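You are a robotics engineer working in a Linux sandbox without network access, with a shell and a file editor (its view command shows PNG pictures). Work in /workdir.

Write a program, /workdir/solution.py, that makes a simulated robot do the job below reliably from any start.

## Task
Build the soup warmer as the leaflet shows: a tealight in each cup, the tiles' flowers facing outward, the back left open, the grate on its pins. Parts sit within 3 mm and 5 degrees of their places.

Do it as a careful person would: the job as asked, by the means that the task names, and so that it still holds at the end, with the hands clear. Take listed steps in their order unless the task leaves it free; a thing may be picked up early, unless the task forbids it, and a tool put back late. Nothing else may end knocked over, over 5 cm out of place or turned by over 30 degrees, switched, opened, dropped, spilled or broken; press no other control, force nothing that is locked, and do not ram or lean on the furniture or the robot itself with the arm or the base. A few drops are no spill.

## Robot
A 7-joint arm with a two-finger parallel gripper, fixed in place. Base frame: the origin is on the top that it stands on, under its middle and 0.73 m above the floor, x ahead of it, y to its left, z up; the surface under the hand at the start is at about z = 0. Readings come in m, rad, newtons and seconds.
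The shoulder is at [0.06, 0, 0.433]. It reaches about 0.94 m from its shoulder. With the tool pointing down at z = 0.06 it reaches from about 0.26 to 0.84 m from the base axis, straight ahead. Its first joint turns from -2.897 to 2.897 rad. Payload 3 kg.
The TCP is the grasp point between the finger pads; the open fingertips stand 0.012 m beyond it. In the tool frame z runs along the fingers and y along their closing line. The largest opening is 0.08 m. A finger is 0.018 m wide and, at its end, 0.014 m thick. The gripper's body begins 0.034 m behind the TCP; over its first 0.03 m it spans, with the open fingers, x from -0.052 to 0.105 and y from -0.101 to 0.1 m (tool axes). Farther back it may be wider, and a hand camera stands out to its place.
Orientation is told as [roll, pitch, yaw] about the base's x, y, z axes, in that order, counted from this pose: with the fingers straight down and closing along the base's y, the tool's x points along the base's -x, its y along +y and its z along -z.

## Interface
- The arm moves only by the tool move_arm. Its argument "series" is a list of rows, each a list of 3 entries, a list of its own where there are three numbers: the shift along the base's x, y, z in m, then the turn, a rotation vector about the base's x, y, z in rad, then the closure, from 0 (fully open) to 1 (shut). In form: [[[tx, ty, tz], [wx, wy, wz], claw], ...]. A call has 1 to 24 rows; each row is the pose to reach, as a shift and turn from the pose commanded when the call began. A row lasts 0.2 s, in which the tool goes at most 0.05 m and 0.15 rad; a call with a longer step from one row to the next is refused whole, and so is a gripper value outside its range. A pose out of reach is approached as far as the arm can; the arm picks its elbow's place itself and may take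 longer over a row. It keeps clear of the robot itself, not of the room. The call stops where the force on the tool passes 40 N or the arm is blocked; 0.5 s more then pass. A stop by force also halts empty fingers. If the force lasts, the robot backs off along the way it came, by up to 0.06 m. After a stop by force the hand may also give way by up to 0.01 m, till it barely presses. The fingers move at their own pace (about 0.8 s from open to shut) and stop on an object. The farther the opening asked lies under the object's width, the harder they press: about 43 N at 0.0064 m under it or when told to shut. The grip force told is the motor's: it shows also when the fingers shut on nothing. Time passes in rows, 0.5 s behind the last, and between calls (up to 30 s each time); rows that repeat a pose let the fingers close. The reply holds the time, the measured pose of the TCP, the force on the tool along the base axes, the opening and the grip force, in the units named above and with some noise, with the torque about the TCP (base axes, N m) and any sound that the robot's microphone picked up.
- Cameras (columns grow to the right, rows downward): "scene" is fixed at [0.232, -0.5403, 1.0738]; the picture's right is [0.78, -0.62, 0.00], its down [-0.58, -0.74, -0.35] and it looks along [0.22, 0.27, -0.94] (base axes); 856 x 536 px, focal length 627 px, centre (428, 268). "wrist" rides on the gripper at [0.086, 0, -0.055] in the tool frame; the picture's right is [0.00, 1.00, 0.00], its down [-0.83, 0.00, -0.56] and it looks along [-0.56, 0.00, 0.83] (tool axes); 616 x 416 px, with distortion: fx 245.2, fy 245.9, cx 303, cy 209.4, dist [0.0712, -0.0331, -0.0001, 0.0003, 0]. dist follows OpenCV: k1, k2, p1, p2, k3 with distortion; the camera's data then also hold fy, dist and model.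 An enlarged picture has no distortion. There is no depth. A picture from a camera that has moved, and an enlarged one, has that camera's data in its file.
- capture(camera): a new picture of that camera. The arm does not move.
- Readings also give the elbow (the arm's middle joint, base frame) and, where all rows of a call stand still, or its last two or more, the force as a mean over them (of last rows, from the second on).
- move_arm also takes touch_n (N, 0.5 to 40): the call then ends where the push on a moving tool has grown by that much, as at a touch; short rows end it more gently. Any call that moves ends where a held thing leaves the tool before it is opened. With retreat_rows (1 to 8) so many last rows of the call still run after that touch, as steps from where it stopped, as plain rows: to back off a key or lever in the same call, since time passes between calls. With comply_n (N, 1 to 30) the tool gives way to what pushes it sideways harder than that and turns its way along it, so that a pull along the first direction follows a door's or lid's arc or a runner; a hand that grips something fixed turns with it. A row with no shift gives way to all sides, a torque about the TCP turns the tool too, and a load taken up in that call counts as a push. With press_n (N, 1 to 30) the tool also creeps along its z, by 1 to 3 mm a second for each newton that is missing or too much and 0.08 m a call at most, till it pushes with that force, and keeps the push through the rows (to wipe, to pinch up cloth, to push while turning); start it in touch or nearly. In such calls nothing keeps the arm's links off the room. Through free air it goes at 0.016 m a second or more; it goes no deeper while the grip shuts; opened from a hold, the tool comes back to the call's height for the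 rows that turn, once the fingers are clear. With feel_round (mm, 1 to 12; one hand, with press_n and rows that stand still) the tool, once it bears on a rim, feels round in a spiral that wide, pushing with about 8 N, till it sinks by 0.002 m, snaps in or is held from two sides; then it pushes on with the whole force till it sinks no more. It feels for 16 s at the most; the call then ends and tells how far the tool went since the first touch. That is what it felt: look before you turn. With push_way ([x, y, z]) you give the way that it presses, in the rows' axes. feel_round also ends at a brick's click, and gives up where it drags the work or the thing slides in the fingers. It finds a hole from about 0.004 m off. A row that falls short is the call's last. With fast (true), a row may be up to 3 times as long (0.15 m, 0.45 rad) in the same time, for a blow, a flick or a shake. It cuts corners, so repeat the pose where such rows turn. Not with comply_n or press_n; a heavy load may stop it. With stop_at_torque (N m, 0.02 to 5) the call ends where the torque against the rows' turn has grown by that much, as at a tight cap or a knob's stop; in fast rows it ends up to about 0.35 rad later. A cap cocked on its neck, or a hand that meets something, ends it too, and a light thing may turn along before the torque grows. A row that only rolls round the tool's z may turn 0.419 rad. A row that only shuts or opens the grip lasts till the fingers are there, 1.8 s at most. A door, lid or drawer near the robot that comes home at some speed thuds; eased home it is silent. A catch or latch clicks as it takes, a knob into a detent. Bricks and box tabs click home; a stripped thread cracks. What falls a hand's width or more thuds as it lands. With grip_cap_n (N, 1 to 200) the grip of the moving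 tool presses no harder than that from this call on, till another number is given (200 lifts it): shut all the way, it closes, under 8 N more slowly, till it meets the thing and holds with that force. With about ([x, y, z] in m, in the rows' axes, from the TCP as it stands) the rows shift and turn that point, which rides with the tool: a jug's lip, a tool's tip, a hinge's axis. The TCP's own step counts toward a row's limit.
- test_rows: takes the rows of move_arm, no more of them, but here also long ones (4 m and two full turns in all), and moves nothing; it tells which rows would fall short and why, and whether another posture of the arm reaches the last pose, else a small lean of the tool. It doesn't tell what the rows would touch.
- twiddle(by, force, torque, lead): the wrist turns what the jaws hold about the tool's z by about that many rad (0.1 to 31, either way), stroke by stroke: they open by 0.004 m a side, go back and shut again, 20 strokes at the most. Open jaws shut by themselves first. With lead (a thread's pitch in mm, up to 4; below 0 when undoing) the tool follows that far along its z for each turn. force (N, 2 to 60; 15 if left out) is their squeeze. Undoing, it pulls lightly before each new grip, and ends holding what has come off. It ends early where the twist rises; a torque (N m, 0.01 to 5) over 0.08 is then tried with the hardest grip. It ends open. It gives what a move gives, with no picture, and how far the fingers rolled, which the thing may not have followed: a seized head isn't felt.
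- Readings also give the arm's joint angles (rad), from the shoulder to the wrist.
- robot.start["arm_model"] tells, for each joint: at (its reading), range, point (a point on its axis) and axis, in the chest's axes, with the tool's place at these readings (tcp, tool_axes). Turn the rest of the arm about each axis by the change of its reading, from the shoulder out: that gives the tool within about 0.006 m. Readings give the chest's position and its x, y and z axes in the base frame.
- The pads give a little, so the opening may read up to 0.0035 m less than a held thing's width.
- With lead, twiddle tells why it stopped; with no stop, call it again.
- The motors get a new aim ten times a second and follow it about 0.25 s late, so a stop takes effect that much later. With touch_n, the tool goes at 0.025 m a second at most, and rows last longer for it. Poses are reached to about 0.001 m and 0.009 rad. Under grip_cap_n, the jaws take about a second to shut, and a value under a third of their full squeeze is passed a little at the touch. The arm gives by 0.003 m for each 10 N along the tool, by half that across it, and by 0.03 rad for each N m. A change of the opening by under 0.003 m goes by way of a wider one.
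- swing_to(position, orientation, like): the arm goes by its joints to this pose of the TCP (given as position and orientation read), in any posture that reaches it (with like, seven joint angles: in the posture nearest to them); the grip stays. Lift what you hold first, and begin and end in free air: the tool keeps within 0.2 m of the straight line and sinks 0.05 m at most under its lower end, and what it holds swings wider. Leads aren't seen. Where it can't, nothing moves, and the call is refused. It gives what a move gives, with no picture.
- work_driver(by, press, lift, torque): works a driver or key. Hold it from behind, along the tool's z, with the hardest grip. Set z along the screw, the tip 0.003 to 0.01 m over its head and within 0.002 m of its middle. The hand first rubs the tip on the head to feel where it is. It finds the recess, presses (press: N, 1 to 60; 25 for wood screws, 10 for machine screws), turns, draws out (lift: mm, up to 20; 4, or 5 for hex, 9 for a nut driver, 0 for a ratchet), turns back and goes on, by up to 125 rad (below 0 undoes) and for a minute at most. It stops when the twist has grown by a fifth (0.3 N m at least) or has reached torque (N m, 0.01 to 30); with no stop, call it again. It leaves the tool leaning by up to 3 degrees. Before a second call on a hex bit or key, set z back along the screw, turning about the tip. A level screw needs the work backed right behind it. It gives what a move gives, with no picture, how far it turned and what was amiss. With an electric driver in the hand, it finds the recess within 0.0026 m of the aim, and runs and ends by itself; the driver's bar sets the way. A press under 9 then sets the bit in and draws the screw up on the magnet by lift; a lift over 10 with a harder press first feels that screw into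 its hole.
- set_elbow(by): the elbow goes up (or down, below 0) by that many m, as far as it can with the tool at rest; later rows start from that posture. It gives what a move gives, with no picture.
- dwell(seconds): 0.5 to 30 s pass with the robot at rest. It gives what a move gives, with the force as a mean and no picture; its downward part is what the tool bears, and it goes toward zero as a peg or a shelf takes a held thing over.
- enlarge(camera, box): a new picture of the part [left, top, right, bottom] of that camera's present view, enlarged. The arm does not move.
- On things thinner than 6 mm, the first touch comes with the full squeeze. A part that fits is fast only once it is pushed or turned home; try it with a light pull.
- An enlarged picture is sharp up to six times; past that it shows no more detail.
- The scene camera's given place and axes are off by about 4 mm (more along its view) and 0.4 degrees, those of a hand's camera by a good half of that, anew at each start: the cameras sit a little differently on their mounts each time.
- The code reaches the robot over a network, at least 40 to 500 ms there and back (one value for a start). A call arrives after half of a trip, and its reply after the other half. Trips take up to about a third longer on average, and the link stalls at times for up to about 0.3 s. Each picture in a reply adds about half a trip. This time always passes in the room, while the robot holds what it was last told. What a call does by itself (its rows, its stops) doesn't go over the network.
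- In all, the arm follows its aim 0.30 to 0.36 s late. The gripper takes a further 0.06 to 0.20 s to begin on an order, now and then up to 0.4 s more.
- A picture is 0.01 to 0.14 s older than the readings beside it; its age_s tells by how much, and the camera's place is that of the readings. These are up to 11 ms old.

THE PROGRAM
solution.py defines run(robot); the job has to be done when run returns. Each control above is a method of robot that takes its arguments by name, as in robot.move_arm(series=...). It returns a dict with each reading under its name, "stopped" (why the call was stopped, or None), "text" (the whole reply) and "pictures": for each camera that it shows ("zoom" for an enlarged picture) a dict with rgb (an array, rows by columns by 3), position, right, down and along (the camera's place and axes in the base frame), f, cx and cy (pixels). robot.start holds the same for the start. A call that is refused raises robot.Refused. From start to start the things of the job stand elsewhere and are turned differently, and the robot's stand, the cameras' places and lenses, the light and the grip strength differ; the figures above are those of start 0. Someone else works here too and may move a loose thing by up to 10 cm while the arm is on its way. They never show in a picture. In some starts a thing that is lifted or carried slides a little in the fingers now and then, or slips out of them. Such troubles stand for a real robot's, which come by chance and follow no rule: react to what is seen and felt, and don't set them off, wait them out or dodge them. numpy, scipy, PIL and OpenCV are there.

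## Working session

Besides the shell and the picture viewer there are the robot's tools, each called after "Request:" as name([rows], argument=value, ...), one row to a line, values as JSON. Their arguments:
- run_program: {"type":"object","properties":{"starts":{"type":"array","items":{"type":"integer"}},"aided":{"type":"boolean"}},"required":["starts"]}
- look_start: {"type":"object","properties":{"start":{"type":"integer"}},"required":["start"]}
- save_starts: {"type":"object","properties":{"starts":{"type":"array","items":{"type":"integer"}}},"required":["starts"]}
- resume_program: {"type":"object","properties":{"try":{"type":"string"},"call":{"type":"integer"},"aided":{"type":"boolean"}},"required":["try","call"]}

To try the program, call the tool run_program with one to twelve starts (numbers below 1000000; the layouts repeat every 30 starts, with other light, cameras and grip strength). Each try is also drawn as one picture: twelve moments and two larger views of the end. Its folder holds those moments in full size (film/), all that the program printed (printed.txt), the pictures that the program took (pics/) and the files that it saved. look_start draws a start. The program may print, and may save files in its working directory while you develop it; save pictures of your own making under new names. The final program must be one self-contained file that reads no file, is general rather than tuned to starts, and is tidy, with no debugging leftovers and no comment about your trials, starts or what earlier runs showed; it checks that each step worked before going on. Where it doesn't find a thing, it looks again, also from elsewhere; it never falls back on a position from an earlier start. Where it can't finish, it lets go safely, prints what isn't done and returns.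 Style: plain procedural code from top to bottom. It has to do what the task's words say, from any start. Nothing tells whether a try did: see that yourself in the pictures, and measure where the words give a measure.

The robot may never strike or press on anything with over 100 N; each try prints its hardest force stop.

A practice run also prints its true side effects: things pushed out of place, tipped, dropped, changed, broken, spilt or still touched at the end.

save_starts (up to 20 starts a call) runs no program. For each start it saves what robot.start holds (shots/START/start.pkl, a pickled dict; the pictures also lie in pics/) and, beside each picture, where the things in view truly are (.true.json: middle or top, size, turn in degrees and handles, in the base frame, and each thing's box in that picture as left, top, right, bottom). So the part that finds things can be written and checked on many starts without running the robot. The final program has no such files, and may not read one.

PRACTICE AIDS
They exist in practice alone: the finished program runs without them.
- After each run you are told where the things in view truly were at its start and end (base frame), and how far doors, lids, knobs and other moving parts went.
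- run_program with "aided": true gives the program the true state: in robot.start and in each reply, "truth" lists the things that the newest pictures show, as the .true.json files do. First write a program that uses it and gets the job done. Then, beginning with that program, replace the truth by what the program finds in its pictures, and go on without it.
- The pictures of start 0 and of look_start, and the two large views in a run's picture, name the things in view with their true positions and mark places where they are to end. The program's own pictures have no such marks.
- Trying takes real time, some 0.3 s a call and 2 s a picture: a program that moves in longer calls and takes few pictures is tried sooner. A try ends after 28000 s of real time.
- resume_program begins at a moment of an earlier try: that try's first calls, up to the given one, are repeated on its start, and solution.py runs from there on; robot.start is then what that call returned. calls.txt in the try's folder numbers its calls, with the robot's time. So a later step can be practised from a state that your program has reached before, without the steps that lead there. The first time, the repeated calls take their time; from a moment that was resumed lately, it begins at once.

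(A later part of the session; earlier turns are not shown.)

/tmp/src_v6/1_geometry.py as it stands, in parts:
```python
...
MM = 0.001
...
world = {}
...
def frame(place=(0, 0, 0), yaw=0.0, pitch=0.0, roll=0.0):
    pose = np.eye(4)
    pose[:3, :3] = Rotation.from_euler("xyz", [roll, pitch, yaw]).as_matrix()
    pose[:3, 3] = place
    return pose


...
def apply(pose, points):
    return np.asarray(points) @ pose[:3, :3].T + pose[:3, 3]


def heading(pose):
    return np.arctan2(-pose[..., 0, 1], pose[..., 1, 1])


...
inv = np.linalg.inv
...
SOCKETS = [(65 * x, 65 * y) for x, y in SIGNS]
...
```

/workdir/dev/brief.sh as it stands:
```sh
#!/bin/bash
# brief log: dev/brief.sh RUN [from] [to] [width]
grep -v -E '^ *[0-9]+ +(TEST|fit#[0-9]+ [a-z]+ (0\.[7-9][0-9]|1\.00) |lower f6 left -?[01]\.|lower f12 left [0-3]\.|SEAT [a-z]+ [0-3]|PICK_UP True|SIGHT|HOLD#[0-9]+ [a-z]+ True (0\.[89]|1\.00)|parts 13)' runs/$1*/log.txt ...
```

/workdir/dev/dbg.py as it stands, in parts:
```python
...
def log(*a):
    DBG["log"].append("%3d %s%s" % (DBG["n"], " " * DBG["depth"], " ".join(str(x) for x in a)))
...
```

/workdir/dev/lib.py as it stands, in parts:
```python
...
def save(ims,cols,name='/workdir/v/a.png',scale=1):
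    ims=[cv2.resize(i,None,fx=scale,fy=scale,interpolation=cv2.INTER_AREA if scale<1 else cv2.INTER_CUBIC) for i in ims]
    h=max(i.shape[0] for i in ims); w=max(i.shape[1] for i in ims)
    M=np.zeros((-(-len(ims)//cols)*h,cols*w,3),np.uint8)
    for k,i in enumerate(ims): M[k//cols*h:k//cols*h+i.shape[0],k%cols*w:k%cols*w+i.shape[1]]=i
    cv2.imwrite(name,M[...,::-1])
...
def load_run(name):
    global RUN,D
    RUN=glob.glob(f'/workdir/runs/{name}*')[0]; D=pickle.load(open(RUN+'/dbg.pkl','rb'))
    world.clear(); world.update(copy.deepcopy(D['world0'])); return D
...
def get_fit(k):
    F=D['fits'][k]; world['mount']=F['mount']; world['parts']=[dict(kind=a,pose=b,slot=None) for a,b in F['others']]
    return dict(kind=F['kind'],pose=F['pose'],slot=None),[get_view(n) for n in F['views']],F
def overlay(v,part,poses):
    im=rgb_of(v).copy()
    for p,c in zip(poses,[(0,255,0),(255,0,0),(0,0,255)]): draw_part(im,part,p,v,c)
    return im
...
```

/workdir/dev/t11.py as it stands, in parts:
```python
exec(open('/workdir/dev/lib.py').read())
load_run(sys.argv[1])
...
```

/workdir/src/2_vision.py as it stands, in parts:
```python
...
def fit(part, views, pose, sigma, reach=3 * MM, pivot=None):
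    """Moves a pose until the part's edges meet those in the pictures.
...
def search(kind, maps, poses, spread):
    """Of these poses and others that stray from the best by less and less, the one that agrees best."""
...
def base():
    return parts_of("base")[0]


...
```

```bash
cd /workdir; cat dev/dbg.py dev/drop.py dev/lib.py; dev/brief.sh 020_start132 60 135 | grep -v 'fit#' | head -90
```

```text
# ================================================================ debug wrappers (dev builds only)
import pickle, time, traceback
np.set_printoptions(precision=2, suppress=True, linewidth=220)
DBG = dict(log=[], truth=[], n=0, depth=0, fits=[], t=0, tr={}, pics={})
def log(*a):
    DBG["log"].append("%3d %s%s" % (DBG["n"], " " * DBG["depth"], " ".join(str(x) for x in a)))
def fmt(p): return "(%.1f %.1f %.1f y%.1f t%.1f)" % (*(p[:3, 3] * 1000), heading(p) / DEG, tilt(p) / DEG)
def fmt6(a, b):
    d = inv(b) @ a
    return "[%.2f %.2f %.2f | %.1f %.1f %.1f]" % (*(d[:3, 3] * 1000), *(Rotation.from_matrix(d[:3, :3]).as_rotvec() / DEG))
def vs_truth(kind, pose):
    ts = [t for t in DBG["truth"] if kind in t["name"]]
    if not ts: return ""
    t = min(ts, key=lambda t: np.linalg.norm(t["centre"] - pose[:3, 3]))
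    per = 360 if kind == "base" else 360 / KINDS[kind]["alike"]
    return "E(%.1f %.1f %.1f y%.0f t%d)" % (*((pose[:3, 3] - t["centre"]) * 1000), 0 if per == 15 else (heading(pose) / DEG - t["yaw"] + per / 2) % per - per / 2, t["tilt"])
class Spy:
    def __init__(self, robot): self.r = robot; self.start = robot.start; self.Refused = robot.Refused
    def __getattr__(self, name):
        f = getattr(self.r, name)
        def call(**k):
            DBG["n"] += 1
            try: r = f(**k)
            except Exception as e:
                log("REFUSED", name, str(k)[:200], str(e)[:200]); raise
            if r.get("truth"):
                DBG["truth"] = r["truth"]
            if name in ("capture", "enlarge"):
                DBG["pic"] = DBG["n"]; DBG["tr"][DBG["n"]] = r.get("truth")
            if name == "test_rows" and "would fall short" in r: log("TEST", str(r["would fall short"])[:160])
            if name in ("move_arm", "swing_to"):
                opts = {a: b for a, b in k.items() if a not in ("series", "like", "position", "orientation")}
                DBG.setdefault("moves", []).append((DBG["n"], k, {a: b for a, b in r.items() if a not in ("pictures", "truth")}))
                if r["stopped"] or "sound" in r["text"] or "short" in r["text"] or "heard" in r["text"] or "press_n" in k or np.linalg.norm(r["force"]) > 6:
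                    extra = [l for l in r["text"].split("\n") if l.split(":")[0] not in ("t", "position", "orientation", "force", "torque", "finger_gap", "grip_force", "joint angles", "elbow", "chest position", "chest axes", "joints allow a turn about the tool's z of")]
                    log("MOVE", opts, "z%.1f" % (r["position"][2] * 1000), "F", r["force"], "T", r["torque"], "gap", r["finger_gap"], " / ".join(extra).replace("the force on the tool changed by as much as was asked", "touch").split("; the commanded")[0][:260])
                if name == "swing_to" and np.abs(np.array(r["joint angles"]) - k["like"]).max() > 0.5: log("POSTURE", np.array(r["joint angles"]), np.array(k["like"]))
                DBG["q"] = r["joint angles"]; DBG["t"] = r["t"]
            return r
        return call
def wrap(name, before=None, after=None):
    f = globals()[name]
    def g(*a, **k):
        s = before(*a, **k) if before else None
        DBG["depth"] += 1
        try: r = f(*a, **k)
        finally: DBG["depth"] -= 1
        if after: after(r, s, *a, **k)
        return r
    globals()[name] = g
def _view(r, s, picture):
    r["n"] = DBG["pic"]; r["held"] = world["held"] and (world["held"]["kind"], world["held"]["pose"])
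    DBG["pics"][DBG["pic"]] = dict({k: v for k, v in picture.items() if k != "rgb"}, gap=world["gap"], held=r["held"])
wrap("make_view", after=_view)
def _fit(r, s, part, views, pose, sigma, reach=3 * MM, pivot=None):
    if DBG.get("quiet") == "hold": return
    DBG["fits"].append(dict(kind=part["kind"], views=[v["n"] for v in views], pose=pose, sigma=sigma, reach=reach, pivot=pivot, out=r, mount=s, n=DBG["n"],
                            others=[(p["kind"], p["pose"]) for p in world["parts"] if p is not part]))
    if not DBG.get("quiet"):
        log("fit#%d" % (len(DBG["fits"]) - 1), part["kind"], "%.2f" % r[1], fmt6(r[0], pose), vs_truth(part["kind"], r[0]))
wrap("fit", lambda *a, **k: world["mount"], _fit)
def _disc0(kind, views):
    DBG["quiet"] = True
    DBG.setdefault("states", []).append(("discover", DBG["n"], kind, [v["n"] for v in views], pickle.loads(pickle.dumps(world["parts"]))))
    return list(world["parts"])
def _disc(r, s, kind, views):
    DBG["quiet"] = False
    new = [p for p in world["parts"] if not any(p is o for o in s)]
    if len(views) < 7 and (new or r): log("DISCOVER", kind, [v["n"] for v in views], [fmt(p["pose"]) + vs_truth(kind, p["pose"]) for p in new], "doubts", np.round(r, 2).tolist())
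wrap("discover", _disc0, _disc)
def _hold0():
    DBG["quiet"] = "hold"; DBG["best"] = 0
    return world["hold"]
def _hold(r, s):
    DBG["quiet"] = False
    part = world["held"]
    DBG["fits"].append(dict(kind=part["kind"], views=[DBG["pic"]], pose=world["hand"] @ s, pivot=world["hand"], out=(part["pose"], DBG["best"]), mount=world["mount"], n=DBG["n"],
                            others=[(p["kind"], p["pose"]) for p in world["parts"] if p is not part]))
    d = world["hold"] @ inv(s)
    log("HOLD#%d" % (len(DBG["fits"]) - 1), part["kind"], r, "%.2f" % DBG["best"], (world["hold"] - s)[:3, 3] * 1000, Rotation.from_matrix(d[:3, :3]).as_rotvec() / DEG, vs_truth(part["kind"], part["pose"]))
wrap("measure_hold", _hold0, _hold)
wrap("fit", after=lambda r, s, *a, **k: DBG.update(best=max(DBG.get("best", 0), r[1])))
def _bear(r, s):
    log("mount", fmt6(world["mount"], np.eye(4)))
    DBG["truth"] = list({tuple(t["centre"]): t for n in sorted(DBG["tr"]) for t in DBG["tr"][n] or []}.values())
    log("parts", len(world["parts"]), " ".join(p["kind"][:2] + vs_truth(p["kind"], p["pose"]) for p in world["parts"]))
    DBG["world0"] = pickle.loads(pickle.dumps({k: v for k, v in world.items() if k != "robot"}))
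wrap("get_bearings", after=_bear)
def _choose(r, s, kind):
    DBG.setdefault("states", []).append(("choose", DBG["n"], kind, world["hand"], pickle.loads(pickle.dumps(world["parts"]))))
    log("CHOOSE", kind, r and "cost %.1f part %s hand %s -> %s %s" % (r["cost"], fmt(r["part"]["pose"]), fmt(r["part"]["pose"] @ r["grip"]), fmt(r["place"]), "SPOT" * ("spots" in r) + "SLIDE" * ("slide" in r)), "t%d" % DBG["t"], np.array(DBG["q"]))
wrap("choose", after=_choose)
for _name in ("sight", "pick_up", "insert"):
    wrap(_name, after=lambda r, s, *a, _name=_name: (not r or _name == "pick_up") and log(_name.upper(), r, "gap %.1f" % (world["gap"] * 1000)))
wrap("check_seat", after=lambda r, s, part, seat: log("SEAT", part["kind"], part["slot"]))
wrap("lose", lambda part: log("LOSE", part["kind"], fmt(part["pose"])))
wrap("set_down", lambda *a: log("SET_DOWN"))
wrap("survey", lambda *a: log("SURVEY", *a))
wrap("look_around", lambda place, *a: log("LOOK_AROUND", np.array(place) * 1000))
wrap("travel", after=lambda r, s, goal: r or log("TRAVEL failed", fmt(goal), fmt(world["hand"])))
wrap("look_from", after=lambda r, s, *a: r or log("LOOK_FROM failed"))
wrap("lower_to", after=lambda r, s, pose, stride, force, **k: log("lower f%d" % force, "left %.1f" % (r * 1000), "off", (world["hand"] - pose)[:2, 3] * 1000, "%.1f" % (askew(world["hand"], pose) / DEG)))
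def _insp0(): DBG["quiet"] = True; DBG["la"] = None
def _insp(r, s):
    V = DBG["views"]; o = []
    for part in world["parts"]:
        if part["slot"] is not None:
            pose, merit = fit_resting(part, V, part["pose"]); c = colour_share(part, V, part["pose"])
            a = agreement(colour_maps(part, V, part["pose"][:3, 3]), np.array([part["pose"], part["pose"] @ frame(yaw=np.pi)])) * 1e3
            o.append("%s %.2f c%.2f d%.1f" % (part["kind"][:2], merit, c, apart(pose, part["pose"]) * 1000) + (" %.1f/%.1f" % tuple(a) if part["kind"] == "tile" else ""))
    DBG["quiet"] = False
    log("INSPECT", [v["n"] for v in V], " | ".join(o))
wrap("inspect", _insp0, _insp)
wrap("look_around", after=lambda r, s, *a: DBG.update(views=r))
_run = run
def run(robot):
    t0 = time.process_time()
    try:
        spy = Spy(robot)
        if "arm_model" not in robot.start or "wrist" not in robot.start.get("pictures", {}):
            spy.start = dict(robot.dwell(seconds=0.5), arm_model=robot.start.get("arm_model") or ARM_MODEL, pictures=robot.capture(camera="wrist")["pictures"])
        _run(spy)
    except Exception:
        log(traceback.format_exc()); print(traceback.format_exc()[-500:])
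    log("END cpu %.0f t %.0f" % (time.process_time() - t0, DBG["t"]))
    open("log.txt", "w").write("\n".join(DBG["log"]) + "\n")
    pickle.dump({k: DBG.get(k) for k in ("fits", "pics", "tr", "world0", "states", "moves")}, open("dbg.pkl", "wb"))
ARM_MODEL = {'at': [0.44576, 0.12723, 0.00227, 2.37557, -0.00052, 0.63879, 0.44855], 'range': [[-2.86234, 2.86234], [-1.72788, 1.72788], [-2.86234, 2.86234], [0.10472, 3.03687], [-2.86234, 2.86234], [-0.57596, 3.12414], [-3.64774, 2.07694]], 'point': [[0.06, 0.0, 0.0], [0.06, 0.0, 0.0], [0.0962, 0.0173, 0.3135], [0.17, 0.0528, 0.303], [0.4359, 0.1807, 0.0439], [0.4359, 0.1807, 0.0439], [0.5152, 0.2189, -0.0631]], 'axis': [[0.0, 0.0, 1.0], [-0.4312, 0.9023, 0.0], [0.1146, 0.0547, 0.9919], [-0.4333, 0.9013, 0.0003], [0.5372, 0.2585, -0.8029], [-0.4337, 0.9011, 0.0], [0.0, -0.0001, -1.0]], 'slides': [False, False, False, False, False, False, False], 'tcp': [0.5152, 0.2189, -0.1631], 'tool_axes': [[-1.0, 0.0, 0.0], [0.0, 1.0, -0.0001], [0.0, -0.0001, -1.0]]}

# ---- practice only: open the fingers on the way, to get tumbled parts to recover
TODO = dict(DROPS)
for _k in SKIP: SLOTS[_k] = []
_put_in = put_in
def put_in(plan):
    kind = plan["part"]["kind"]
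    if TODO.get(kind, 0) > 0 and plan["part"]["failures"] <= 1 and tilt(plan["part"]["pose"]) < 0.3 and not plan["part"].get("dropped") and len(seats(kind)) not in DBG.setdefault("did", {}).setdefault(kind, []):
        DBG["did"][kind].append(len(seats(kind)))
        TODO[kind] -= 1
        rng = np.random.default_rng(int(DBG["t"] * 100))
        (first, last), joints = route(world["hand"], shifted(plan["place"], z=DEPTH[kind] + 40 * MM))
        share = rng.uniform(-0.35, 0.6)
        follow([shifted(world["hand"], z=(first[2, 3] - world["hand"][2, 3]) * min(1, 1 + 1.5 * share))], settle=0)
        if share > 0:
            k = int(share * 36); swing(arm_chain(joints[k:k + 1])[0][0], joints[k])
        ask_gap(world["gap"] + 5 * MM)
        way = frame(yaw=rng.uniform(0, 6.3))[:3, 0] * rng.uniform(0.01, 0.07)
        follow([shifted(world["hand"], *way * s) for s in (0.3, 0.7, 1)])
        ask_gap(0); follow([world["hand"]])
        log("DROPPED", kind, "%.2f" % share, fmt(world["hand"]))
        if not holding(): return
    return _put_in(plan)
import pickle,glob,sys,time,json,os
for f in sorted(glob.glob('/workdir/src/*.py')): exec(compile(open(f).read(),f,'exec'))
np.set_printoptions(precision=1,suppress=True,linewidth=200)
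def load_survey(n):
    d=glob.glob(f'/workdir/runs/00[78]_start{n}')[0]
    D=pickle.load(open(d+'/D.pkl','rb'))
    T=list({tuple(x['centre']):x for _,_,t in D for x in t}.values())
    world.clear(); world.update(mount=np.eye(4),gap=0.08,held=None,hold=None,parts=[],lost=[],tall=np.zeros(MAP_POINTS.shape[:2],np.float32))
    views=[]; st=pickle.load(open(f'/workdir/shots/{n}/start.pkl','rb')); note(st); learn_arm(st); learn_lens(st['pictures']['wrist'])
    for c,(p,R),_ in D:
        H=np.eye(4); H[:3,:3]=R@np.diag([-1,1,-1]); H[:3,3]=p; world['hand']=H; views.append(make_view(c)); views[-1]['rgb']=rgb_of(views[-1])
    return views,T
def rgb_of(v): return (np.clip(cv2.cvtColor(v['lab'],cv2.COLOR_Lab2RGB),0,1)*255).astype(np.uint8)
COL=dict(wood=(90,70,40),blue=(0,0,255),slate=(0,200,200),white=(255,255,255),black=(0,120,0),copper=(255,80,0),gold=(255,255,0),pink=(255,0,255))
def classes(v):
    im=np.zeros(v['lab'].shape,np.uint8)
    for k,c in COL.items(): im[shows(v,k)]=c
    return im
def save(ims,cols,name='/workdir/v/a.png',scale=1):
    ims=[cv2.resize(i,None,fx=scale,fy=scale,interpolation=cv2.INTER_AREA if scale<1 else cv2.INTER_CUBIC) for i in ims]
    h=max(i.shape[0] for i in ims); w=max(i.shape[1] for i in ims)
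    M=np.zeros((-(-len(ims)//cols)*h,cols*w,3),np.uint8)
    for k,i in enumerate(ims): M[k//cols*h:k//cols*h+i.shape[0],k%cols*w:k%cols*w+i.shape[1]]=i
    cv2.imwrite(name,M[...,::-1])
def truth_pose(t):
    return frame(t['centre'],yaw=t['yaw']*DEG)
def draw_part(im,part,pose,v,col=(0,255,0),sc=1):
    pts,tan,o=visible_edges(part,pose,v)
    if len(pts):
        for u,oo in zip(project(v,apply(pose,pts)),o):
            cv2.circle(im,tuple(np.round((u+.5)*sc*16-8).astype(int)),10,col if oo else (255,0,255),-1,cv2.LINE_AA,4)
def crop(v,part,poses,r=0.06,size=300):
    c=project(v,poses[0][:3,3]); h=r*pixels_per_metre(v,poses[0][:3,3]); sc=size/(2*h)
    M=np.array([[sc,0,size/2-sc*c[0]],[0,sc,size/2-sc*c[1]]]); im=cv2.warpAffine(rgb_of(v),M,(size,size),flags=cv2.INTER_CUBIC)
    for pose,col in zip(poses,[(0,255,0),(255,0,0),(0,0,255)]):
        pts,tan,o=visible_edges(part,pose,v)
        if len(pts):
            for u,oo in zip(project(v,apply(pose,pts)),o):
                cv2.circle(im,tuple(np.round(((u-c)*sc+size/2)*16).astype(int)),16 if oo else 6,col,-1,cv2.LINE_AA,4)
    return im
import copy
def load_run(name):
    global RUN,D
    RUN=glob.glob(f'/workdir/runs/{name}*')[0]; D=pickle.load(open(RUN+'/dbg.pkl','rb'))
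    world.clear(); world.update(copy.deepcopy(D['world0'])); return D
def get_view(n,tall=False):
    f=sorted([g for g in glob.glob(f'{RUN}/pics/*.png') if '/000_' not in g],key=lambda g:int(g.split('/')[-1].split('_')[0]))[sorted(D['pics']).index(n)]; meta=D['pics'][n]
    world['gap']=meta['gap']; keep=world['held']
    world['held']=meta['held'] and dict(kind=meta['held'][0],pose=meta['held'][1])
    v=make_view(dict(meta,rgb=cv2.imread(f)[...,::-1].copy())); world['held']=keep; v['n']=n
    return cover_tall_things(v) if tall else v
def get_fit(k):
    F=D['fits'][k]; world['mount']=F['mount']; world['parts']=[dict(kind=a,pose=b,slot=None) for a,b in F['others']]
    return dict(kind=F['kind'],pose=F['pose'],slot=None),[get_view(n) for n in F['views']],F
def overlay(v,part,poses):
    im=rgb_of(v).copy()
    for p,c in zip(poses,[(0,255,0),(255,0,0),(0,0,255)]): draw_part(im,part,p,v,c)
    return im
def truth_of(n,kind,near):
    ts=[t for t in D['tr'][n] or [] if kind in t['name']]
    return min(ts,key=lambda t:np.linalg.norm(t['centre']-near[:3,3])) if ts else None
def recalibrate():
    V=[get_view(n) for n in sorted(D['pics'])[:11]]; pose=base()['pose']; keep=world['parts']; world['parts']=[]; world['mount']=np.eye(4)
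    for reach in (8*MM,2*MM): pose,s=fit(dict(kind='base'),V,pose,[0.01, 0.01, 0.02 * MM, 2e-4, 2e-4, 0.1] + [5 * MM] * 3 + [0.01] * 3,reach)
    world['parts']=keep; base()['pose']=pose
 72 MOVE {'touch_n': 12} z68.1 F [0.4, 0.6, -0.3] gap 0.0198 stopped in row 10: touch
 74 CHOOSE post cost 3.0 part (251.2 161.5 36.5 y-17.2 t0.0) hand (252.6 161.1 67.4 y-17.2 t12.0) -> (315.1 366.1 78.3 y90.1 t12.0) 
 88 MOVE {'touch_n': 12} z89.4 F [0.2, 1.5, 1.2] gap 0.0199 stopped in row 8: touch
 88 lower f12 left 11.6 off [-0.75 0.48] 0.3
 89 MOVE {'press_n': 12, 'feel_round': 3, 'push_way': [0, 0, -1]} z86.1 F [0.7, 1.2, 7.5] gap 0.0199 mean force: [0.38, 0.68, 7.22] / the tool went since the first touch: [-0.0011, 0.0019, -0.0032]
 89 INSERT False gap 19.9
 98 MOVE {'touch_n': 12} z86.8 F [0.5, 0.4, 0.7] gap 0.0198 stopped in row 10: touch
 98 lower f12 left 12.1 off [1.07 0.22] 0.4
 99 MOVE {'press_n': 12, 'feel_round': 3, 'push_way': [0, 0, -1]} z83.8 F [-0.5, 1.3, 5.8] gap 0.0198 mean force: [-0.11, 0.58, 7.25] / the tool went since the first touch: [-0.0014, 0.0019, -0.0028]
 99 INSERT False gap 19.8
108 MOVE {'touch_n': 12} z83.4 F [-0.6, 1.8, 1.8] gap 0.0198 stopped in row 11: touch
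108 lower f12 left 7.6 off [0.44 1.22] 0.4
109 MOVE {'press_n': 12, 'feel_round': 3, 'push_way': [0, 0, -1]} z81.0 F [-3.5, 0.7, 7.8] gap 0.0198 mean force: [0.09, 0.59, 7.18] / the tool went since the first touch: [0.0005, 0.0023, -0.0022]
111 LOOK_AROUND [315.06 364.5 47.49]
118 SEAT post None
118 CHOOSE post cost 40.7 part (318.2 420.2 11.7 y-44.3 t95.4) hand (317.6 423.5 37.3 y100.0 t24.0) -> (306.4 430.0 37.3 y100.0 t24.0) SLIDE
124 MOVE {'touch_n': 3} z36.0 F [-0.3, -0.1, 0.7] gap 0.0 stopped in row 11: touch
124 lower f3 left 12.3 off [ 0.79 -0.02] 0.3
125 MOVE {'press_n': 5, 'push_way': [0, 0, -1]} z35.8 F [1.2, 0.4, 5.1] gap 0.0 mean force: [1.47, -0.45, 5.18]
126 LOSE post (308.6 427.3 10.1 y-41.9 t90.2)
126 LOOK_AROUND [308.64 427.26]
134 DISCOVER post [130, 134] ['(308.7 427.1 10.1 y137.9 t90.0)E(0.7 0.1 0.1 y-0 t90)'] doubts []
134 CHOOSE post cost 40.5 part (308.7 427.1 10.1 y137.9 t90.0) hand (308.1 430.4 34.7 y100.0 t24.0) -> (320.6 427.0 34.7 y100.0 t24.0) SLIDE
```

```bash
cd /workdir; awk '$1>=40 && $1<=118' runs/020_start132/log.txt | grep -v 'TEST' | awk '!(/fit#/ && $1>=112)' | cut -c1-220 | head -90
```

```text
 40  lower f12 left 1.7 off [0.44 0.06] 0.3
 42   fit#58 post 0.97 [-0.15 -0.82 -0.68 | -0.5 -0.1 0.0] E(1.0 -0.4 -1.2 y-0 t0)
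 42 SEAT post 1
 42 CHOOSE post cost 0.0 part (555.5 129.6 36.6 y72.5 t0.6) hand (555.4 129.5 57.6 y72.5 t0.6) -> (445.2 364.7 68.5 y90.0 t0.0)  t103 [ 0.57  0.38 -0.02  2.53 -0.02  0.22  0.57]
 44    fit#59 post 0.99 [0.39 0.25 -0.30 | 0.1 -0.1 -1.7] E(0.4 0.1 -0.7 y1 t0)
 46    fit#60 post 0.96 [0.25 -0.00 -0.96 | 0.0 -0.0 -0.6] E(0.5 0.3 -1.4 y0 t0)
 47  lower f6 left -0.7 off [-1.08  0.8 ] 0.3
 48 PICK_UP True gap 19.8
 52  fit#61 base 1.00 [-0.13 -0.10 0.00 | 0.0 0.0 -0.0] E(0.1 -0.3 -0.0 y-0 t0)
 53 HOLD#62 post True 0.96 [ 0.66 -0.33 -0.24] [-0.21  0.1   0.06] E(0.3 0.5 -0.5 y-0 t0)
 54  lower f6 left 0.2 off [0.74 1.6 ] 0.2
 55  HOLD#63 post True 0.99 [-0.06 -0.08  0.02] [-0.07  0.11 -0.  ] E(0.7 0.5 -0.5 y-0 t0)
 56  lower f12 left 1.8 off [0.   0.39] 0.4
 58   fit#64 post 0.97 [0.26 -0.08 -0.70 | 0.0 -0.3 0.1] E(0.2 -0.1 -1.2 y0 t0)
 58 SEAT post 2
 58 CHOOSE post cost 0.9 part (819.7 304.6 36.5 y68.4 t0.2) hand (817.8 305.3 57.2 y158.4 t19.1) -> (315.0 236.7 68.2 y90.0 t19.0)  t135 [ 0.74  0.5   0.01  2.27  0.    0.36 -0.81]
 60    fit#65 post 1.00 [-0.24 0.80 -0.22 | 0.1 -0.0 1.5] E(-0.1 -0.3 -0.7 y1 t0)
 62    fit#66 post 1.00 [-0.03 0.50 -1.61 | -0.1 0.0 -0.5] E(-0.6 -0.2 -2.1 y0 t0)
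 63  lower f6 left -0.2 off [1.16 0.27] 0.2
 64 PICK_UP True gap 19.8
 68  fit#67 base 0.93 [0.16 0.10 -0.00 | -0.0 -0.0 0.1] E(0.2 -0.2 -0.0 y0 t0)
 69 HOLD#68 post True 0.97 [ 0.53 -0.24 -0.63] [0.14 0.14 0.1 ] E(-0.1 -0.3 -0.8 y0 t0)
 70  lower f6 left -0.6 off [0.37 0.  ] 0.2
 71  HOLD#69 post True 0.93 [-0.16  0.    0.11] [ 0.07 -0.    0.02] E(0.0 -0.5 -1.0 y0 t0)
 72   MOVE {'touch_n': 12} z68.1 F [0.4, 0.6, -0.3] T [0.02, -0.07, -0.04] gap 0.0198 stopped in row 10: touch
 72  lower f12 left 1.5 off [-0.3   0.78] 0.3
 74   fit#70 post 1.00 [-0.43 0.09 -0.87 | -0.1 0.0 -0.2] E(-0.1 -0.2 -1.4 y-0 t0)
 74 SEAT post 0
 74 CHOOSE post cost 3.0 part (251.2 161.5 36.5 y-17.2 t0.0) hand (252.6 161.1 67.4 y-17.2 t12.0) -> (315.1 366.1 78.3 y90.1 t12.0)  t167 [ 0.9   0.24 -0.12  2.69 -0.45  0.48 -0.36]
 76    fit#71 post 0.76 [-0.01 -0.42 -0.27 | -0.2 -0.2 -0.8] E(0.1 -0.9 -0.8 y0 t0)
 76    fit#72 post 0.79 [-1.04 1.04 -0.32 | -0.3 -0.2 -1.3] E(0.1 -0.9 -0.8 y0 t0)
 76    fit#73 post 0.76 [-0.01 -0.42 -0.27 | -0.2 -0.2 -0.8] E(0.1 -0.9 -0.8 y0 t0)
 78    fit#74 post 0.82 [0.21 0.45 -0.63 | 0.0 -0.1 -0.2] E(0.4 -0.5 -1.1 y-0 t0)
 79  lower f6 left 0.3 off [ 0.99 -0.17] 0.2
 80 PICK_UP True gap 19.9
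 84  fit#75 base 0.98 [-0.27 -0.49 -0.00 | -0.0 0.0 -0.1] E(-0.0 -0.7 -0.0 y-0 t0)
 85 HOLD#76 post True 0.87 [ 0.45 -0.12 -0.6 ] [0.2  0.22 0.11] E(0.2 0.6 -1.0 y-1 t1)
 86  lower f6 left 1.1 off [-1.07  0.42] 0.2
 87  HOLD#77 post True 0.99 [ 0.38  0.02 -0.4 ] [0.23 0.29 0.05] E(0.2 0.3 -0.9 y-0 t0)
 88   MOVE {'touch_n': 12} z89.4 F [0.2, 1.5, 1.2] T [0.05, -0.01, -0.02] gap 0.0199 stopped in row 8: touch
 88  lower f12 left 11.6 off [-0.75  0.48] 0.3
 89  MOVE {'press_n': 12, 'feel_round': 3, 'push_way': [0, 0, -1]} z86.1 F [0.7, 1.2, 7.5] T [0.03, -0.02, 0.01] gap 0.0199 mean force: [0.38, 0.68, 7.22] / the tool went since the first touch: [-0.0011, 0.0019, -0.0032]
 89 INSERT False gap 19.9
 94  fit#78 base 0.89 [0.19 0.27 -0.00 | 0.0 0.0 -0.0] E(0.2 -0.4 -0.0 y-0 t0)
 95 HOLD#79 post True 0.96 [-3.88 -0.3   3.1 ] [-0.43  7.39 -0.03] E(0.5 0.7 -0.5 y-0 t8)
 96  lower f6 left 1.8 off [0.1  1.72] 0.3
 97  HOLD#80 post True 0.96 [ 0.23 -0.04 -0.33] [-0.15  0.18 -0.01] E(0.2 1.0 -1.3 y0 t0)
 98   MOVE {'touch_n': 12} z86.8 F [0.5, 0.4, 0.7] T [0.06, -0.04, 0.01] gap 0.0198 stopped in row 10: touch
 98  lower f12 left 12.1 off [1.07 0.22] 0.4
 99  MOVE {'press_n': 12, 'feel_round': 3, 'push_way': [0, 0, -1]} z83.8 F [-0.5, 1.3, 5.8] T [0.03, 0.02, 0.0] gap 0.0198 mean force: [-0.11, 0.58, 7.25] / the tool went since the first touch: [-0.0014, 0.0019, -0.0028]
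 99 INSERT False gap 19.8
104  fit#81 base 0.96 [-0.13 -0.09 -0.00 | 0.0 0.0 0.0] E(0.0 -0.5 -0.0 y-0 t0)
105 HOLD#82 post True 0.84 [-1.82  0.05 -0.74] [ 0.03  1.66 -0.01] E(-0.1 0.4 -4.0 y0 t5)
106  lower f6 left 1.5 off [ 0.07 -0.07] 0.6
107  HOLD#83 post True 0.81 [-0.1   0.03 -0.44] [-0.01 -0.16 -0.01] E(0.3 0.5 -4.6 y-0 t4)
108   MOVE {'touch_n': 12} z83.4 F [-0.6, 1.8, 1.8] T [0.04, -0.02, 0.0] gap 0.0198 stopped in row 11: touch
108  lower f12 left 7.6 off [0.44 1.22] 0.4
109  MOVE {'press_n': 12, 'feel_round': 3, 'push_way': [0, 0, -1]} z81.0 F [-3.5, 0.7, 7.8] T [-0.08, 0.12, -0.02] gap 0.0198 mean force: [0.09, 0.59, 7.18] / the tool went since the first touch: [0.0005, 0.0023, -0.0022
111   fit#84 post 0.10 [0.48 2.21 0.22 | -0.0 0.6 -1.2] E(-5.1 -57.0 37.7 y41 t90)
111   LOOK_AROUND [315.06 364.5   47.49]
118 SEAT post None
118 CHOOSE post cost 40.7 part (318.2 420.2 11.7 y-44.3 t95.4) hand (317.6 423.5 37.3 y100.0 t24.0) -> (306.4 430.0 37.3 y100.0 t24.0) SLIDE t285 [ 0.87  0.25  0.05  2.62  0.07  0.25 -0.98]
```

```bash
cd /workdir; cat > /tmp/a.py <<'E'
exec(open('/workdir/dev/lib.py').read())
load_run('020_start132')
ims=[]
for k in (75,76,77,79,80,83):
    part,V,F=get_fit(k)
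    ims.append(overlay(V[0],part,[F['out'][0]]))
save(ims,3)
for n,k,r in D['moves']:
    if 86<=n<=89 or n in (56,72,98,99): print(n,{a:b for a,b in k.items() if a!='series'},np.array(k['series'][0][0])*1000,np.array(k['series'][-1][0])*1000,len(k['series']),r['text'].replace('\n',' | ')[:700])
E
python3 /tmp/a.py
```

```text
56 {'touch_n': 12} [-0.8 -1.6  0. ] [ -0.8  -1.6 -17.2] 10 t: 132.0 | position: [0.4448, 0.3646, 0.0678] | orientation: [0.0, -0.009, 1.57] | force: [-1.4, 2.1, 4.0] | torque: [0.06, 0.07, -0.05] | finger_gap: 0.0197 | grip_force: 21.2 | joint angles: [0.75, 0.688, 0.007, 2.199, 0.009, 0.25, -0.824] | elbow: [0.2554, 0.1819, 0.6223] | joints allow a turn about the tool's z of: [3.665, -3.665] | chest position: [-0.0, 0.0, 0.433] | chest axes: [[1.0, 0.0, 0.0001], [0.0, 1.0, 0.0], [-0.0001, 0.0, 1.0]]
72 {'touch_n': 12} [-0.4  0.1  0. ] [ -0.4   0.1 -16.5] 10 t: 164.4 | position: [0.3147, 0.2362, 0.0681] | orientation: [-0.002, 0.325, 1.571] | force: [0.4, 0.6, -0.3] | torque: [0.02, -0.07, -0.04] | finger_gap: 0.0198 | grip_force: 21.1 | joint angles: [0.948, 0.503, -0.166, 2.608, -0.506, 0.307, -0.274] | elbow: [0.1982, 0.1739, 0.6698] | joints allow a turn about the tool's z of: [3.491, -3.84] | chest position: [-0.0, 0.0, 0.433] | chest axes: [[1.0, 0.0, 0.0], [0.0, 1.0, 0.0], [0.0, 0.0, 1.0]] | stopped in row 10: the force on the tool changed by as much as was asked; the commanded pose now lies on the row's line, as far along as the tool got
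86 {'touch_n': 6} [-1.6  1.2  0. ] [ -1.6   1.2 -33.6] 10 t: 190.0 | position: [0.3137, 0.3668, 0.0954] | orientation: [-0.007, 0.207, 1.566] | force: [0.3, 0.0, -1.5] | mean force: [-0.04, 0.29, -0.61] | torque: [0.03, -0.01, -0.01] | finger_gap: 0.0199 | grip_force: 20.9 | joint angles: [1.045, 0.51, -0.063, 2.396, -0.222, 0.415, -0.368] | elbow: [0.1776, 0.1932, 0.6687] | joints allow a turn about the tool's z of: [3.316, -3.84] | chest position: [-0.0, 0.0, 0.433] | chest axes: [[1.0, 0.0, 0.0], [0.0, 1.0, 0.0], [0.0, 0.0, 1.0]]
88 {'touch_n': 12} [ 1.  -0.9  0. ] [  1.   -0.9 -17.6] 10 t: 192.6 | position: [0.3139, 0.3664, 0.0894] | orientation: [-0.009, 0.206, 1.567] | force: [0.2, 1.5, 1.2] | torque: [0.05, -0.01, -0.02] | finger_gap: 0.0199 | grip_force: 20.9 | joint angles: [1.045, 0.527, -0.065, 2.393, -0.227, 0.4, -0.365] | elbow: [0.183, 0.1948, 0.6644] | joints allow a turn about the tool's z of: [3.316, -3.84] | chest position: [-0.0, 0.0, 0.433] | chest axes: [[1.0, 0.0, 0.0], [0.0, 1.0, 0.0], [0.0, 0.0, 1.0]] | stopped in row 8: the force on the tool changed by as much as was asked; the commanded pose now lies on the row's line, as far along as the tool got
89 {'press_n': 12, 'feel_round': 3, 'push_way': [0, 0, -1]} [0. 0. 0.] [0. 0. 0.] 12 t: 210.0 | position: [0.3131, 0.3681, 0.0861] | orientation: [-0.009, 0.202, 1.574] | force: [0.7, 1.2, 7.5] | mean force: [0.38, 0.68, 7.22] | torque: [0.03, -0.02, 0.01] | finger_gap: 0.0199 | grip_force: 20.9 | joint angles: [1.028, 0.538, -0.049, 2.386, -0.248, 0.393, -0.354] | elbow: [0.1846, 0.1941, 0.66] | joints allow a turn about the tool's z of: [3.316, -3.84] | the tool went since the first touch: [-0.0011, 0.0019, -0.0032] | chest position: [-0.0, 0.0, 0.433] | chest axes: [[1.0, 0.0, 0.0001], [0.0, 1.0, 0.0001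], [-0.0001, -0.0001, 1.0]]
98 {'touch_n': 12} [-0. -1.  0.] [ -0.1  -2.  -18.5] 12 t: 223.6 | position: [0.3159, 0.3656, 0.0868] | orientation: [-0.002, 0.063, 1.569] | force: [0.5, 0.4, 0.7] | torque: [0.06, -0.04, 0.01] | finger_gap: 0.0198 | grip_force: 21.2 | joint angles: [0.96, 0.525, -0.012, 2.463, -0.159, 0.206, -0.464] | elbow: [0.1939, 0.1881, 0.6669] | joints allow a turn about the tool's z of: [3.491, -3.84] | chest position: [-0.0, 0.0, 0.433] | chest axes: [[1.0, 0.0, 0.0], [0.0, 1.0, 0.0], [0.0, 0.0, 1.0]] | stopped in row 10: the force on the tool changed by as much as was asked; the commanded pose now lies on the row's line, as far along as the tool got
99 {'press_n': 12, 'feel_round': 3, 'push_way': [0, 0, -1]} [0. 0. 0.] [0. 0. 0.] 12 t: 241.0 | position: [0.3144, 0.3677, 0.0838] | orientation: [-0.002, 0.066, 1.557] | force: [-0.5, 1.3, 5.8] | mean force: [-0.11, 0.58, 7.25] | torque: [0.03, 0.02, 0.0] | finger_gap: 0.0198 | grip_force: 21.1 | joint angles: [0.956, 0.536, -0.007, 2.456, -0.171, 0.206, -0.436] | elbow: [0.1915, 0.1916, 0.6626] | joints allow a turn about the tool's z of: [3.491, -3.84] | the tool went since the first touch: [-0.0014, 0.0019, -0.0028] | chest position: [-0.0, 0.0, 0.433] | chest axes: [[1.0, 0.0, 0.0001], [0.0, 1.0, 0.0001], [-0.0001, -0.0001, 1.0]]
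```

View /workdir/v/a.png

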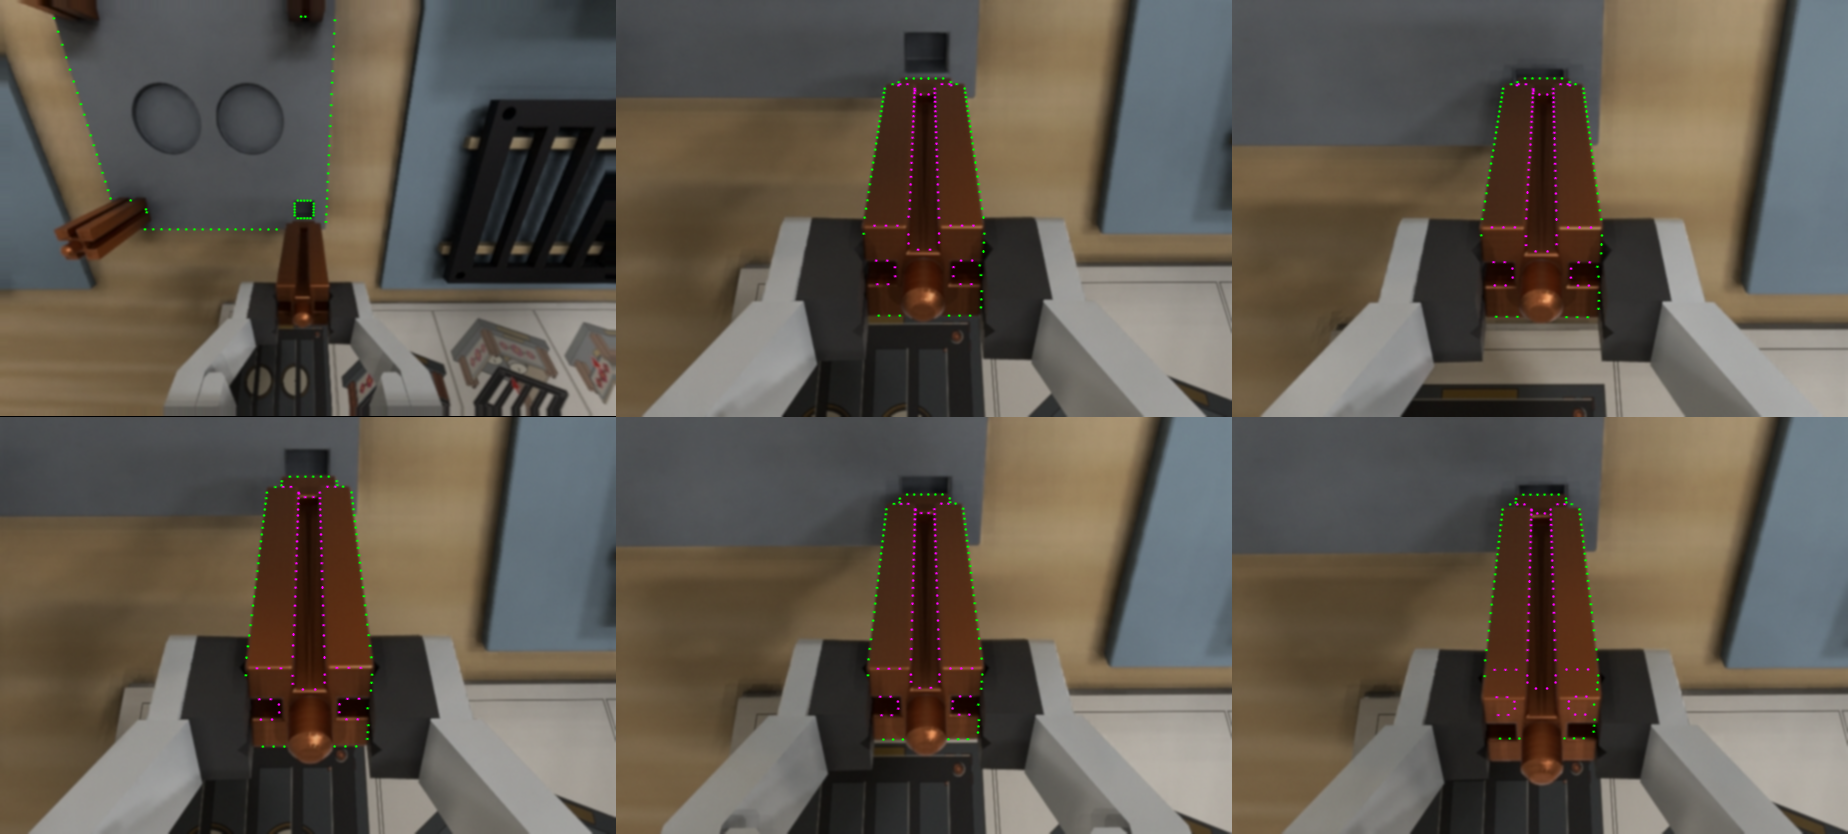

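```bash
cd /workdir; cat > dev/ins.py <<'E'
import glob,re,sys,collections
C=collections.Counter()
for f in sorted(glob.glob('/workdir/runs/0[12]*/log.txt')):
    if f.split('/')[-2][:3]<sys.argv[1]: continue
    L=open(f).read().split('\n'); kind=None
    for i,l in enumerate(L):
        m=re.search(r'CHOOSE (\w+) cost ([\d.]+) part \((.*?)\) hand \((.*?)\) -> \((.*?)\)',l)
        if m: kind=m.group(1); ch=m
        m=re.search(r'lower f12 left ([-\d.]+) off (\[.*\])',l)
        if m:
            left=float(m.group(1)); C[kind,'all']+=1
            if 'feel_round' in L[i+1]:
                C[kind,'feel']+=1
                nxt=[x for x in L[i+2:i+30] if 'SEAT' in x or 'INSERT' in x][:1]
                print(f.split('/')[-2],l.split()[0],kind,left,m.group(2),ch.group(5).split()[2:],L[i+1].split('touch:')[-1][:40],nxt and ' '.join(nxt[0].split()[1:4]))
print(C)
E
python3 dev/ins.py 012
```

```text
012_start31 125 post 12.7 [ 2.07 -0.92] ['68.5', 'y135.2', 't0.0']  [-0.0015, 0.0018, -0.0109] / stopped in SEAT post 1
012_start31 180 tile 9.9 [-0.67  0.58] ['63.0', 'y-44.6', 't0.0']  [-0.0027, 0.0031, -0.0007] INSERT False gap
012_start31 189 tile 10.6 [-0.44  1.2 ] ['63.0', 'y-44.6', 't0.0']  [-0.0031, 0.0014, 0.0004] / stopped in  INSERT False gap
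012_start31 198 tile 11.4 [-0.41  0.66] ['63.0', 'y-44.6', 't0.0']  [-0.0034, 0.0012, 0.0] / stopped in row INSERT False gap
012_start31 207 tile 11.1 [-1.27  0.79] ['63.0', 'y-44.6', 't0.0']  [-0.0028, 0.0002, -0.0002] / stopped in INSERT False gap
012_start31 216 tile 12.2 [-0.58  0.75] ['63.0', 'y-44.6', 't0.0']  [-0.0023, 0.0024, -0.0009] INSERT False gap
012_start31 225 tile 11.6 [-0.96  0.52] ['63.0', 'y-44.6', 't0.0']  [-0.0013, 0.0028, -0.0003] INSERT False gap
012_start31 285 tile 4.2 [-0.42 -1.01] ['62.9', 'y44.6', 't12.0']  [0.0004, 0.0016, -0.0003] / stopped in  INSERT False gap
012_start31 293 tile 25.1 [ 1.19 -2.03] ['62.9', 'y44.6', 't12.0']  [0.0025, 0.0006, -0.0014] INSERT False gap
012_start31 305 tile 9.2 [0.98 0.33] ['62.9', 'y44.6', 't12.0']  [0.0012, 0.0017, -0.006] / stopped in r SEAT tile 1
012_start43 229 grate 8.4 [ 0.74 -1.01] ['87.5', 'y-0.5', 't0.0']  [-0.0016, 0.0006, -0.0004] SEAT grate 0
012_start46 130 post 11.4 [ 0.61 -0.48] ['68.5', 'y135.1', 't0.0']  [-0.0009, 0.0003, -0.0099] / stopped in SEAT post 1
012_start46 163 post 10.2 [-0.55  1.11] ['68.4', 'y135.1', 't6.0']  [-0.0055, 0.003, -0.0002] SEAT post 2
012_start46 180 post 11.5 [ 0.2 -0.1] ['68.4', 'y45.0', 't12.0']  [0.0002, 0.0, -0.0093] / stopped in row SEAT post 0
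012_start47 127 post 12.4 [0.73 1.02] ['68.5', 'y0.9', 't0.0']  [-0.0004, 0.0, -0.0096] / stopped in ro SEAT post 1
012_start49 236 tile 4.3 [0.47 0.15] ['62.9', 'y90.6', 't0.0']  [-0.0008, -0.0033, -0.0002] / stops so  INSERT False gap
012_start49 245 tile 4.7 [-0.34  0.15] ['62.9', 'y90.6', 't0.0']  [-0.0008, -0.0043, -0.0002] / stops so  INSERT False gap
012_start49 254 tile 4.4 [0.35 0.04] ['62.9', 'y90.6', 't0.0']  [0.0031, -0.0021, 0.0] / stops so far:  INSERT False gap
012_start49 263 tile 4.2 [ 0.74 -2.23] ['62.9', 'y90.6', 't0.0']  [-0.0034, 0.0001, -0.0001] / stops so f INSERT False gap
016_start100 40 cup 4.6 [ 0.54 -0.32] ['36.0', 'y133.2', 't0.0']  [-0.0013, -0.0009, -0.0031] / stopped i SEAT cup 1
016_start100 77 tealight 9.2 [0.47 0.05] ['50.4', 'y148.2', 't6.0']  [-0.0019, -0.002, 0.0001] / stopped in  SEAT tealight 1
016_start107 149 post 11.5 [0.42 0.33] ['67.9', 'y90.0', 't26.0']  [-0.0012, 0.0, -0.0099] / stopped in ro SEAT post 0
018_start92 104 tealight 8.6 [0.67 0.26] ['50.4', 'y138.6', 't6.0']  [-0.0042, 0.001, -0.0034] / stopped in  SEAT tealight 1
018_start99 54 cup 5.1 [0.24 0.37] ['36.0', 'y-89.9', 't0.0']  [-0.0002, -0.0006, -0.0032] / stopped i SEAT cup 1
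019_start125 95 post 11.2 [1.03 0.49] ['68.4', 'y45.0', 't12.0']  [0.0002, 0.0001, -0.0096] / stopped in  SEAT post 3
019_start129 106 post 11.0 [0.43 0.97] ['67.7', 'y45.0', 't35.0']  [0.0012, -0.001, -0.01] / stopped in ro SEAT post 0
019_start129 245 tile 29.7 [ 3.51 -0.36] ['63.0', 'y45.2', 't0.0']  [0.0023, 0.0009, -0.0045] SEAT tile None
019_start134 38 post 11.8 [0.08 0.04] ['68.5', 'y131.2', 't0.0']  [0.0004, -0.0004, -0.0093] / stopped in SEAT post 0
019_start134 89 post 10.4 [ 0.73 -0.89] ['67.9', 'y-48.8', 't26.0']  [-0.0023, -0.0036, 0.0001] / stopped in SEAT post 2
020_start129 39 post 12.5 [-1.3   0.69] ['68.5', 'y45.0', 't0.0']  [0.0026, -0.0001, -0.011] / stopped in  SEAT post 2
020_start129 72 post 12.4 [-1.12  0.94] ['67.7', 'y45.1', 't35.0']  [0.0021, -0.0005, -0.0109] / stopped in SEAT post 0
020_start132 88 post 11.6 [-0.75  0.48] ['78.3', 'y90.1', 't12.0']  [-0.0011, 0.0019, -0.0032] INSERT False gap
020_start132 98 post 12.1 [1.07 0.22] ['78.3', 'y90.1', 't12.0']  [-0.0014, 0.0019, -0.0028] INSERT False gap
020_start132 108 post 7.6 [0.44 1.22] ['78.3', 'y90.1', 't12.0']  [0.0005, 0.0023, -0.0022] SEAT post None
020_start141 44 post 12.0 [-0.09 -0.37] ['68.5', 'y136.7', 't0.0']  [-0.0011, 0.0003, -0.0096] / stopped in SEAT post 1
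020_start141 269 tile 27.0 [-4.76  1.8 ] ['63.0', 'y136.7', 't0.0']  [-0.0002, -0.0004, -0.0096] / stopped i SEAT tile None
Counter({('post', 'all'): 135, ('tile', 'all'): 81, ('cup', 'all'): 48, ('tealight', 'all'): 48, ('post', 'feel'): 16, ('tile', 'feel'): 15, ('grate', 'all'): 14, ('cup', 'feel'): 2, ('tealight', 'feel'): 2, ('grate', 'feel'): 1})
```

```bash
cd /workdir; cat > dev/t20.py <<'E'
exec(open('/workdir/dev/lib.py').read())
import re
np.set_printoptions(precision=1,suppress=True,sign='+',floatmode='fixed')
for run in sys.argv[1:]:
    load_run(run); M={n:(k,r) for n,k,r in D['moves']}
    for k,F in enumerate(D['fits']):
        if F['kind']=='post' and 'sigma' not in F and F['n']+1 in M and M[F['n']+1][0].get('touch_n')==12:
            n=F['n']; r=M[n+1][1]; hand=frame(r['position'],*r['orientation'][::-1]); hold=inv(F['pivot'])@F['out'][0]
            part,V,F0=get_fit(k-1)
            if 'sigma' in F0: continue
            b=base(); V[0]['held']=None
            world['parts'].append(dict(kind='post',pose=F0['out'][0],slot=None))
            pose,share=fit(b,V,b['pose'],[MM,MM,0.02*MM,2e-4,2e-4,0.002],1.5*MM)
            tip=apply(hand@hold,[0,0,-35*MM])
            offs=[]
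            for bp in (b['pose'],pose):
                S=apply(bp,[(x*MM,y*MM,0) for x,y in SOCKETS]); d=tip-S; d=d[np.linalg.norm(d[:,:2],axis=1).argmin()]; offs.append((d@hand[:3,:3]*0+d@frame(yaw=heading(hand))[:3,:3])[:2]*1000)
            feel=M.get(n+2,({},))[0].get('feel_round')
            print(run,n,'wide',offs[0],'zoom',offs[1],'%.2f'%share,'z%.1f'%(tip[2]*1000),feel and np.array(M[n+2][1]["the tool went since the first touch"])@frame(yaw=heading(hand))[:3,:3]*1000)
E
python3 dev/t20.py 020_start132 020_start129 020_start141 019_start134 019_start125 019_start129 016_start107 2>&1 | tail -40
```

```text
020_start132 39 wide [+0.7 -0.3] zoom [+0.8 -0.2] 0.98 z12.0 None
020_start132 55 wide [+0.0 -0.1] zoom [+0.0 +0.1] 1.00 z12.1 None
020_start132 71 wide [+0.0 +0.2] zoom [+0.2 +0.2] 0.95 z11.9 None
020_start132 87 wide [-0.6 +0.5] zoom [-0.7 +0.6] 1.00 z22.1 [+1.9 +1.1 -3.2]
020_start132 97 wide [+0.1 -1.1] zoom [+0.2 -0.9] 1.00 z22.3 [+1.9 +1.4 -2.8]
020_start132 107 wide [+0.9 -0.4] zoom [+0.9 -0.2] 1.00 z17.8 [+2.3 -0.5 -2.2]
020_start129 38 wide [-0.5 +2.4] zoom [-0.5 +2.3] 1.00 z23.2 [ +1.8  -1.9 -11.0]
020_start129 55 wide [+0.2 -0.1] zoom [+0.3 -0.1] 0.95 z12.4 None
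020_start129 71 wide [+0.2 +2.0] zoom [+0.3 +2.2] 0.88 z22.9 [ +1.1  -1.8 -10.9]
020_start129 88 wide [+0.3 +0.1] zoom [-0.1 +0.2] 0.98 z12.5 None
020_start141 43 wide [-0.0 -0.2] zoom [+0.2 -0.2] 0.99 z22.3 [+1.0 +0.5 -9.6]
020_start141 60 wide [+0.6 -0.3] zoom [+0.5 -0.4] 0.99 z12.5 None
020_start141 76 wide [-0.2 -0.2] zoom [+0.2 -0.5] 0.81 z11.9 None
020_start141 92 wide [-0.2 -0.4] zoom [+0.1 -0.4] 0.97 z11.9 None
019_start134 37 wide [-0.6 -1.0] zoom [-0.3 -1.1] 0.87 z21.7 [-0.6 -0.0 -9.3]
019_start134 56 wide [-0.2 -0.7] zoom [-0.0 -0.7] 0.99 z12.8 None
019_start134 72 wide [+0.2 -0.3] zoom [+0.3 -0.3] 0.96 z11.8 None
019_start134 88 wide [+0.6 -0.2] zoom [+0.4 -0.0] 0.79 z20.8 [+1.2 -4.1 +0.1]
019_start125 38 wide [-0.1 -0.5] zoom [-0.1 -0.5] 1.00 z12.3 None
019_start125 57 wide [-0.5 -0.7] zoom [-0.4 -0.6] 0.95 z12.3 None
019_start125 73 wide [+0.3 -0.8] zoom [+0.9 -0.7] 0.94 z11.7 None
019_start125 94 wide [+1.4 -0.3] zoom [+1.5 -0.3] 1.00 z21.6 [+0.2 -0.1 -9.6]
019_start129 69 wide [+0.4 -0.3] zoom [+0.3 -0.5] 1.00 z11.7 None
019_start129 87 wide [+0.3 +0.3] zoom [+0.4 +0.3] 0.91 z12.3 None
019_start129 105 wide [+0.8 +0.6] zoom [+1.1 +0.8] 0.96 z21.4 [ +0.1  -1.6 -10.0]
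019_start129 122 wide [-0.2 +0.1] zoom [-0.3 -0.1] 0.36 z12.1 None
016_start107 121 wide [+0.0 -0.0] zoom [+0.0 +0.2] 0.98 z12.0 None
016_start107 148 wide [+0.5 -0.8] zoom [+0.6 -0.9] 0.98 z21.7 [+0.0 +1.2 -9.9]
016_start107 193 wide [-0.4 -0.8] zoom [-0.2 -0.6] 0.40 z11.7 None
016_start107 211 wide [+1.2 -0.2] zoom [+1.1 -0.2] 1.00 z12.2 None
```

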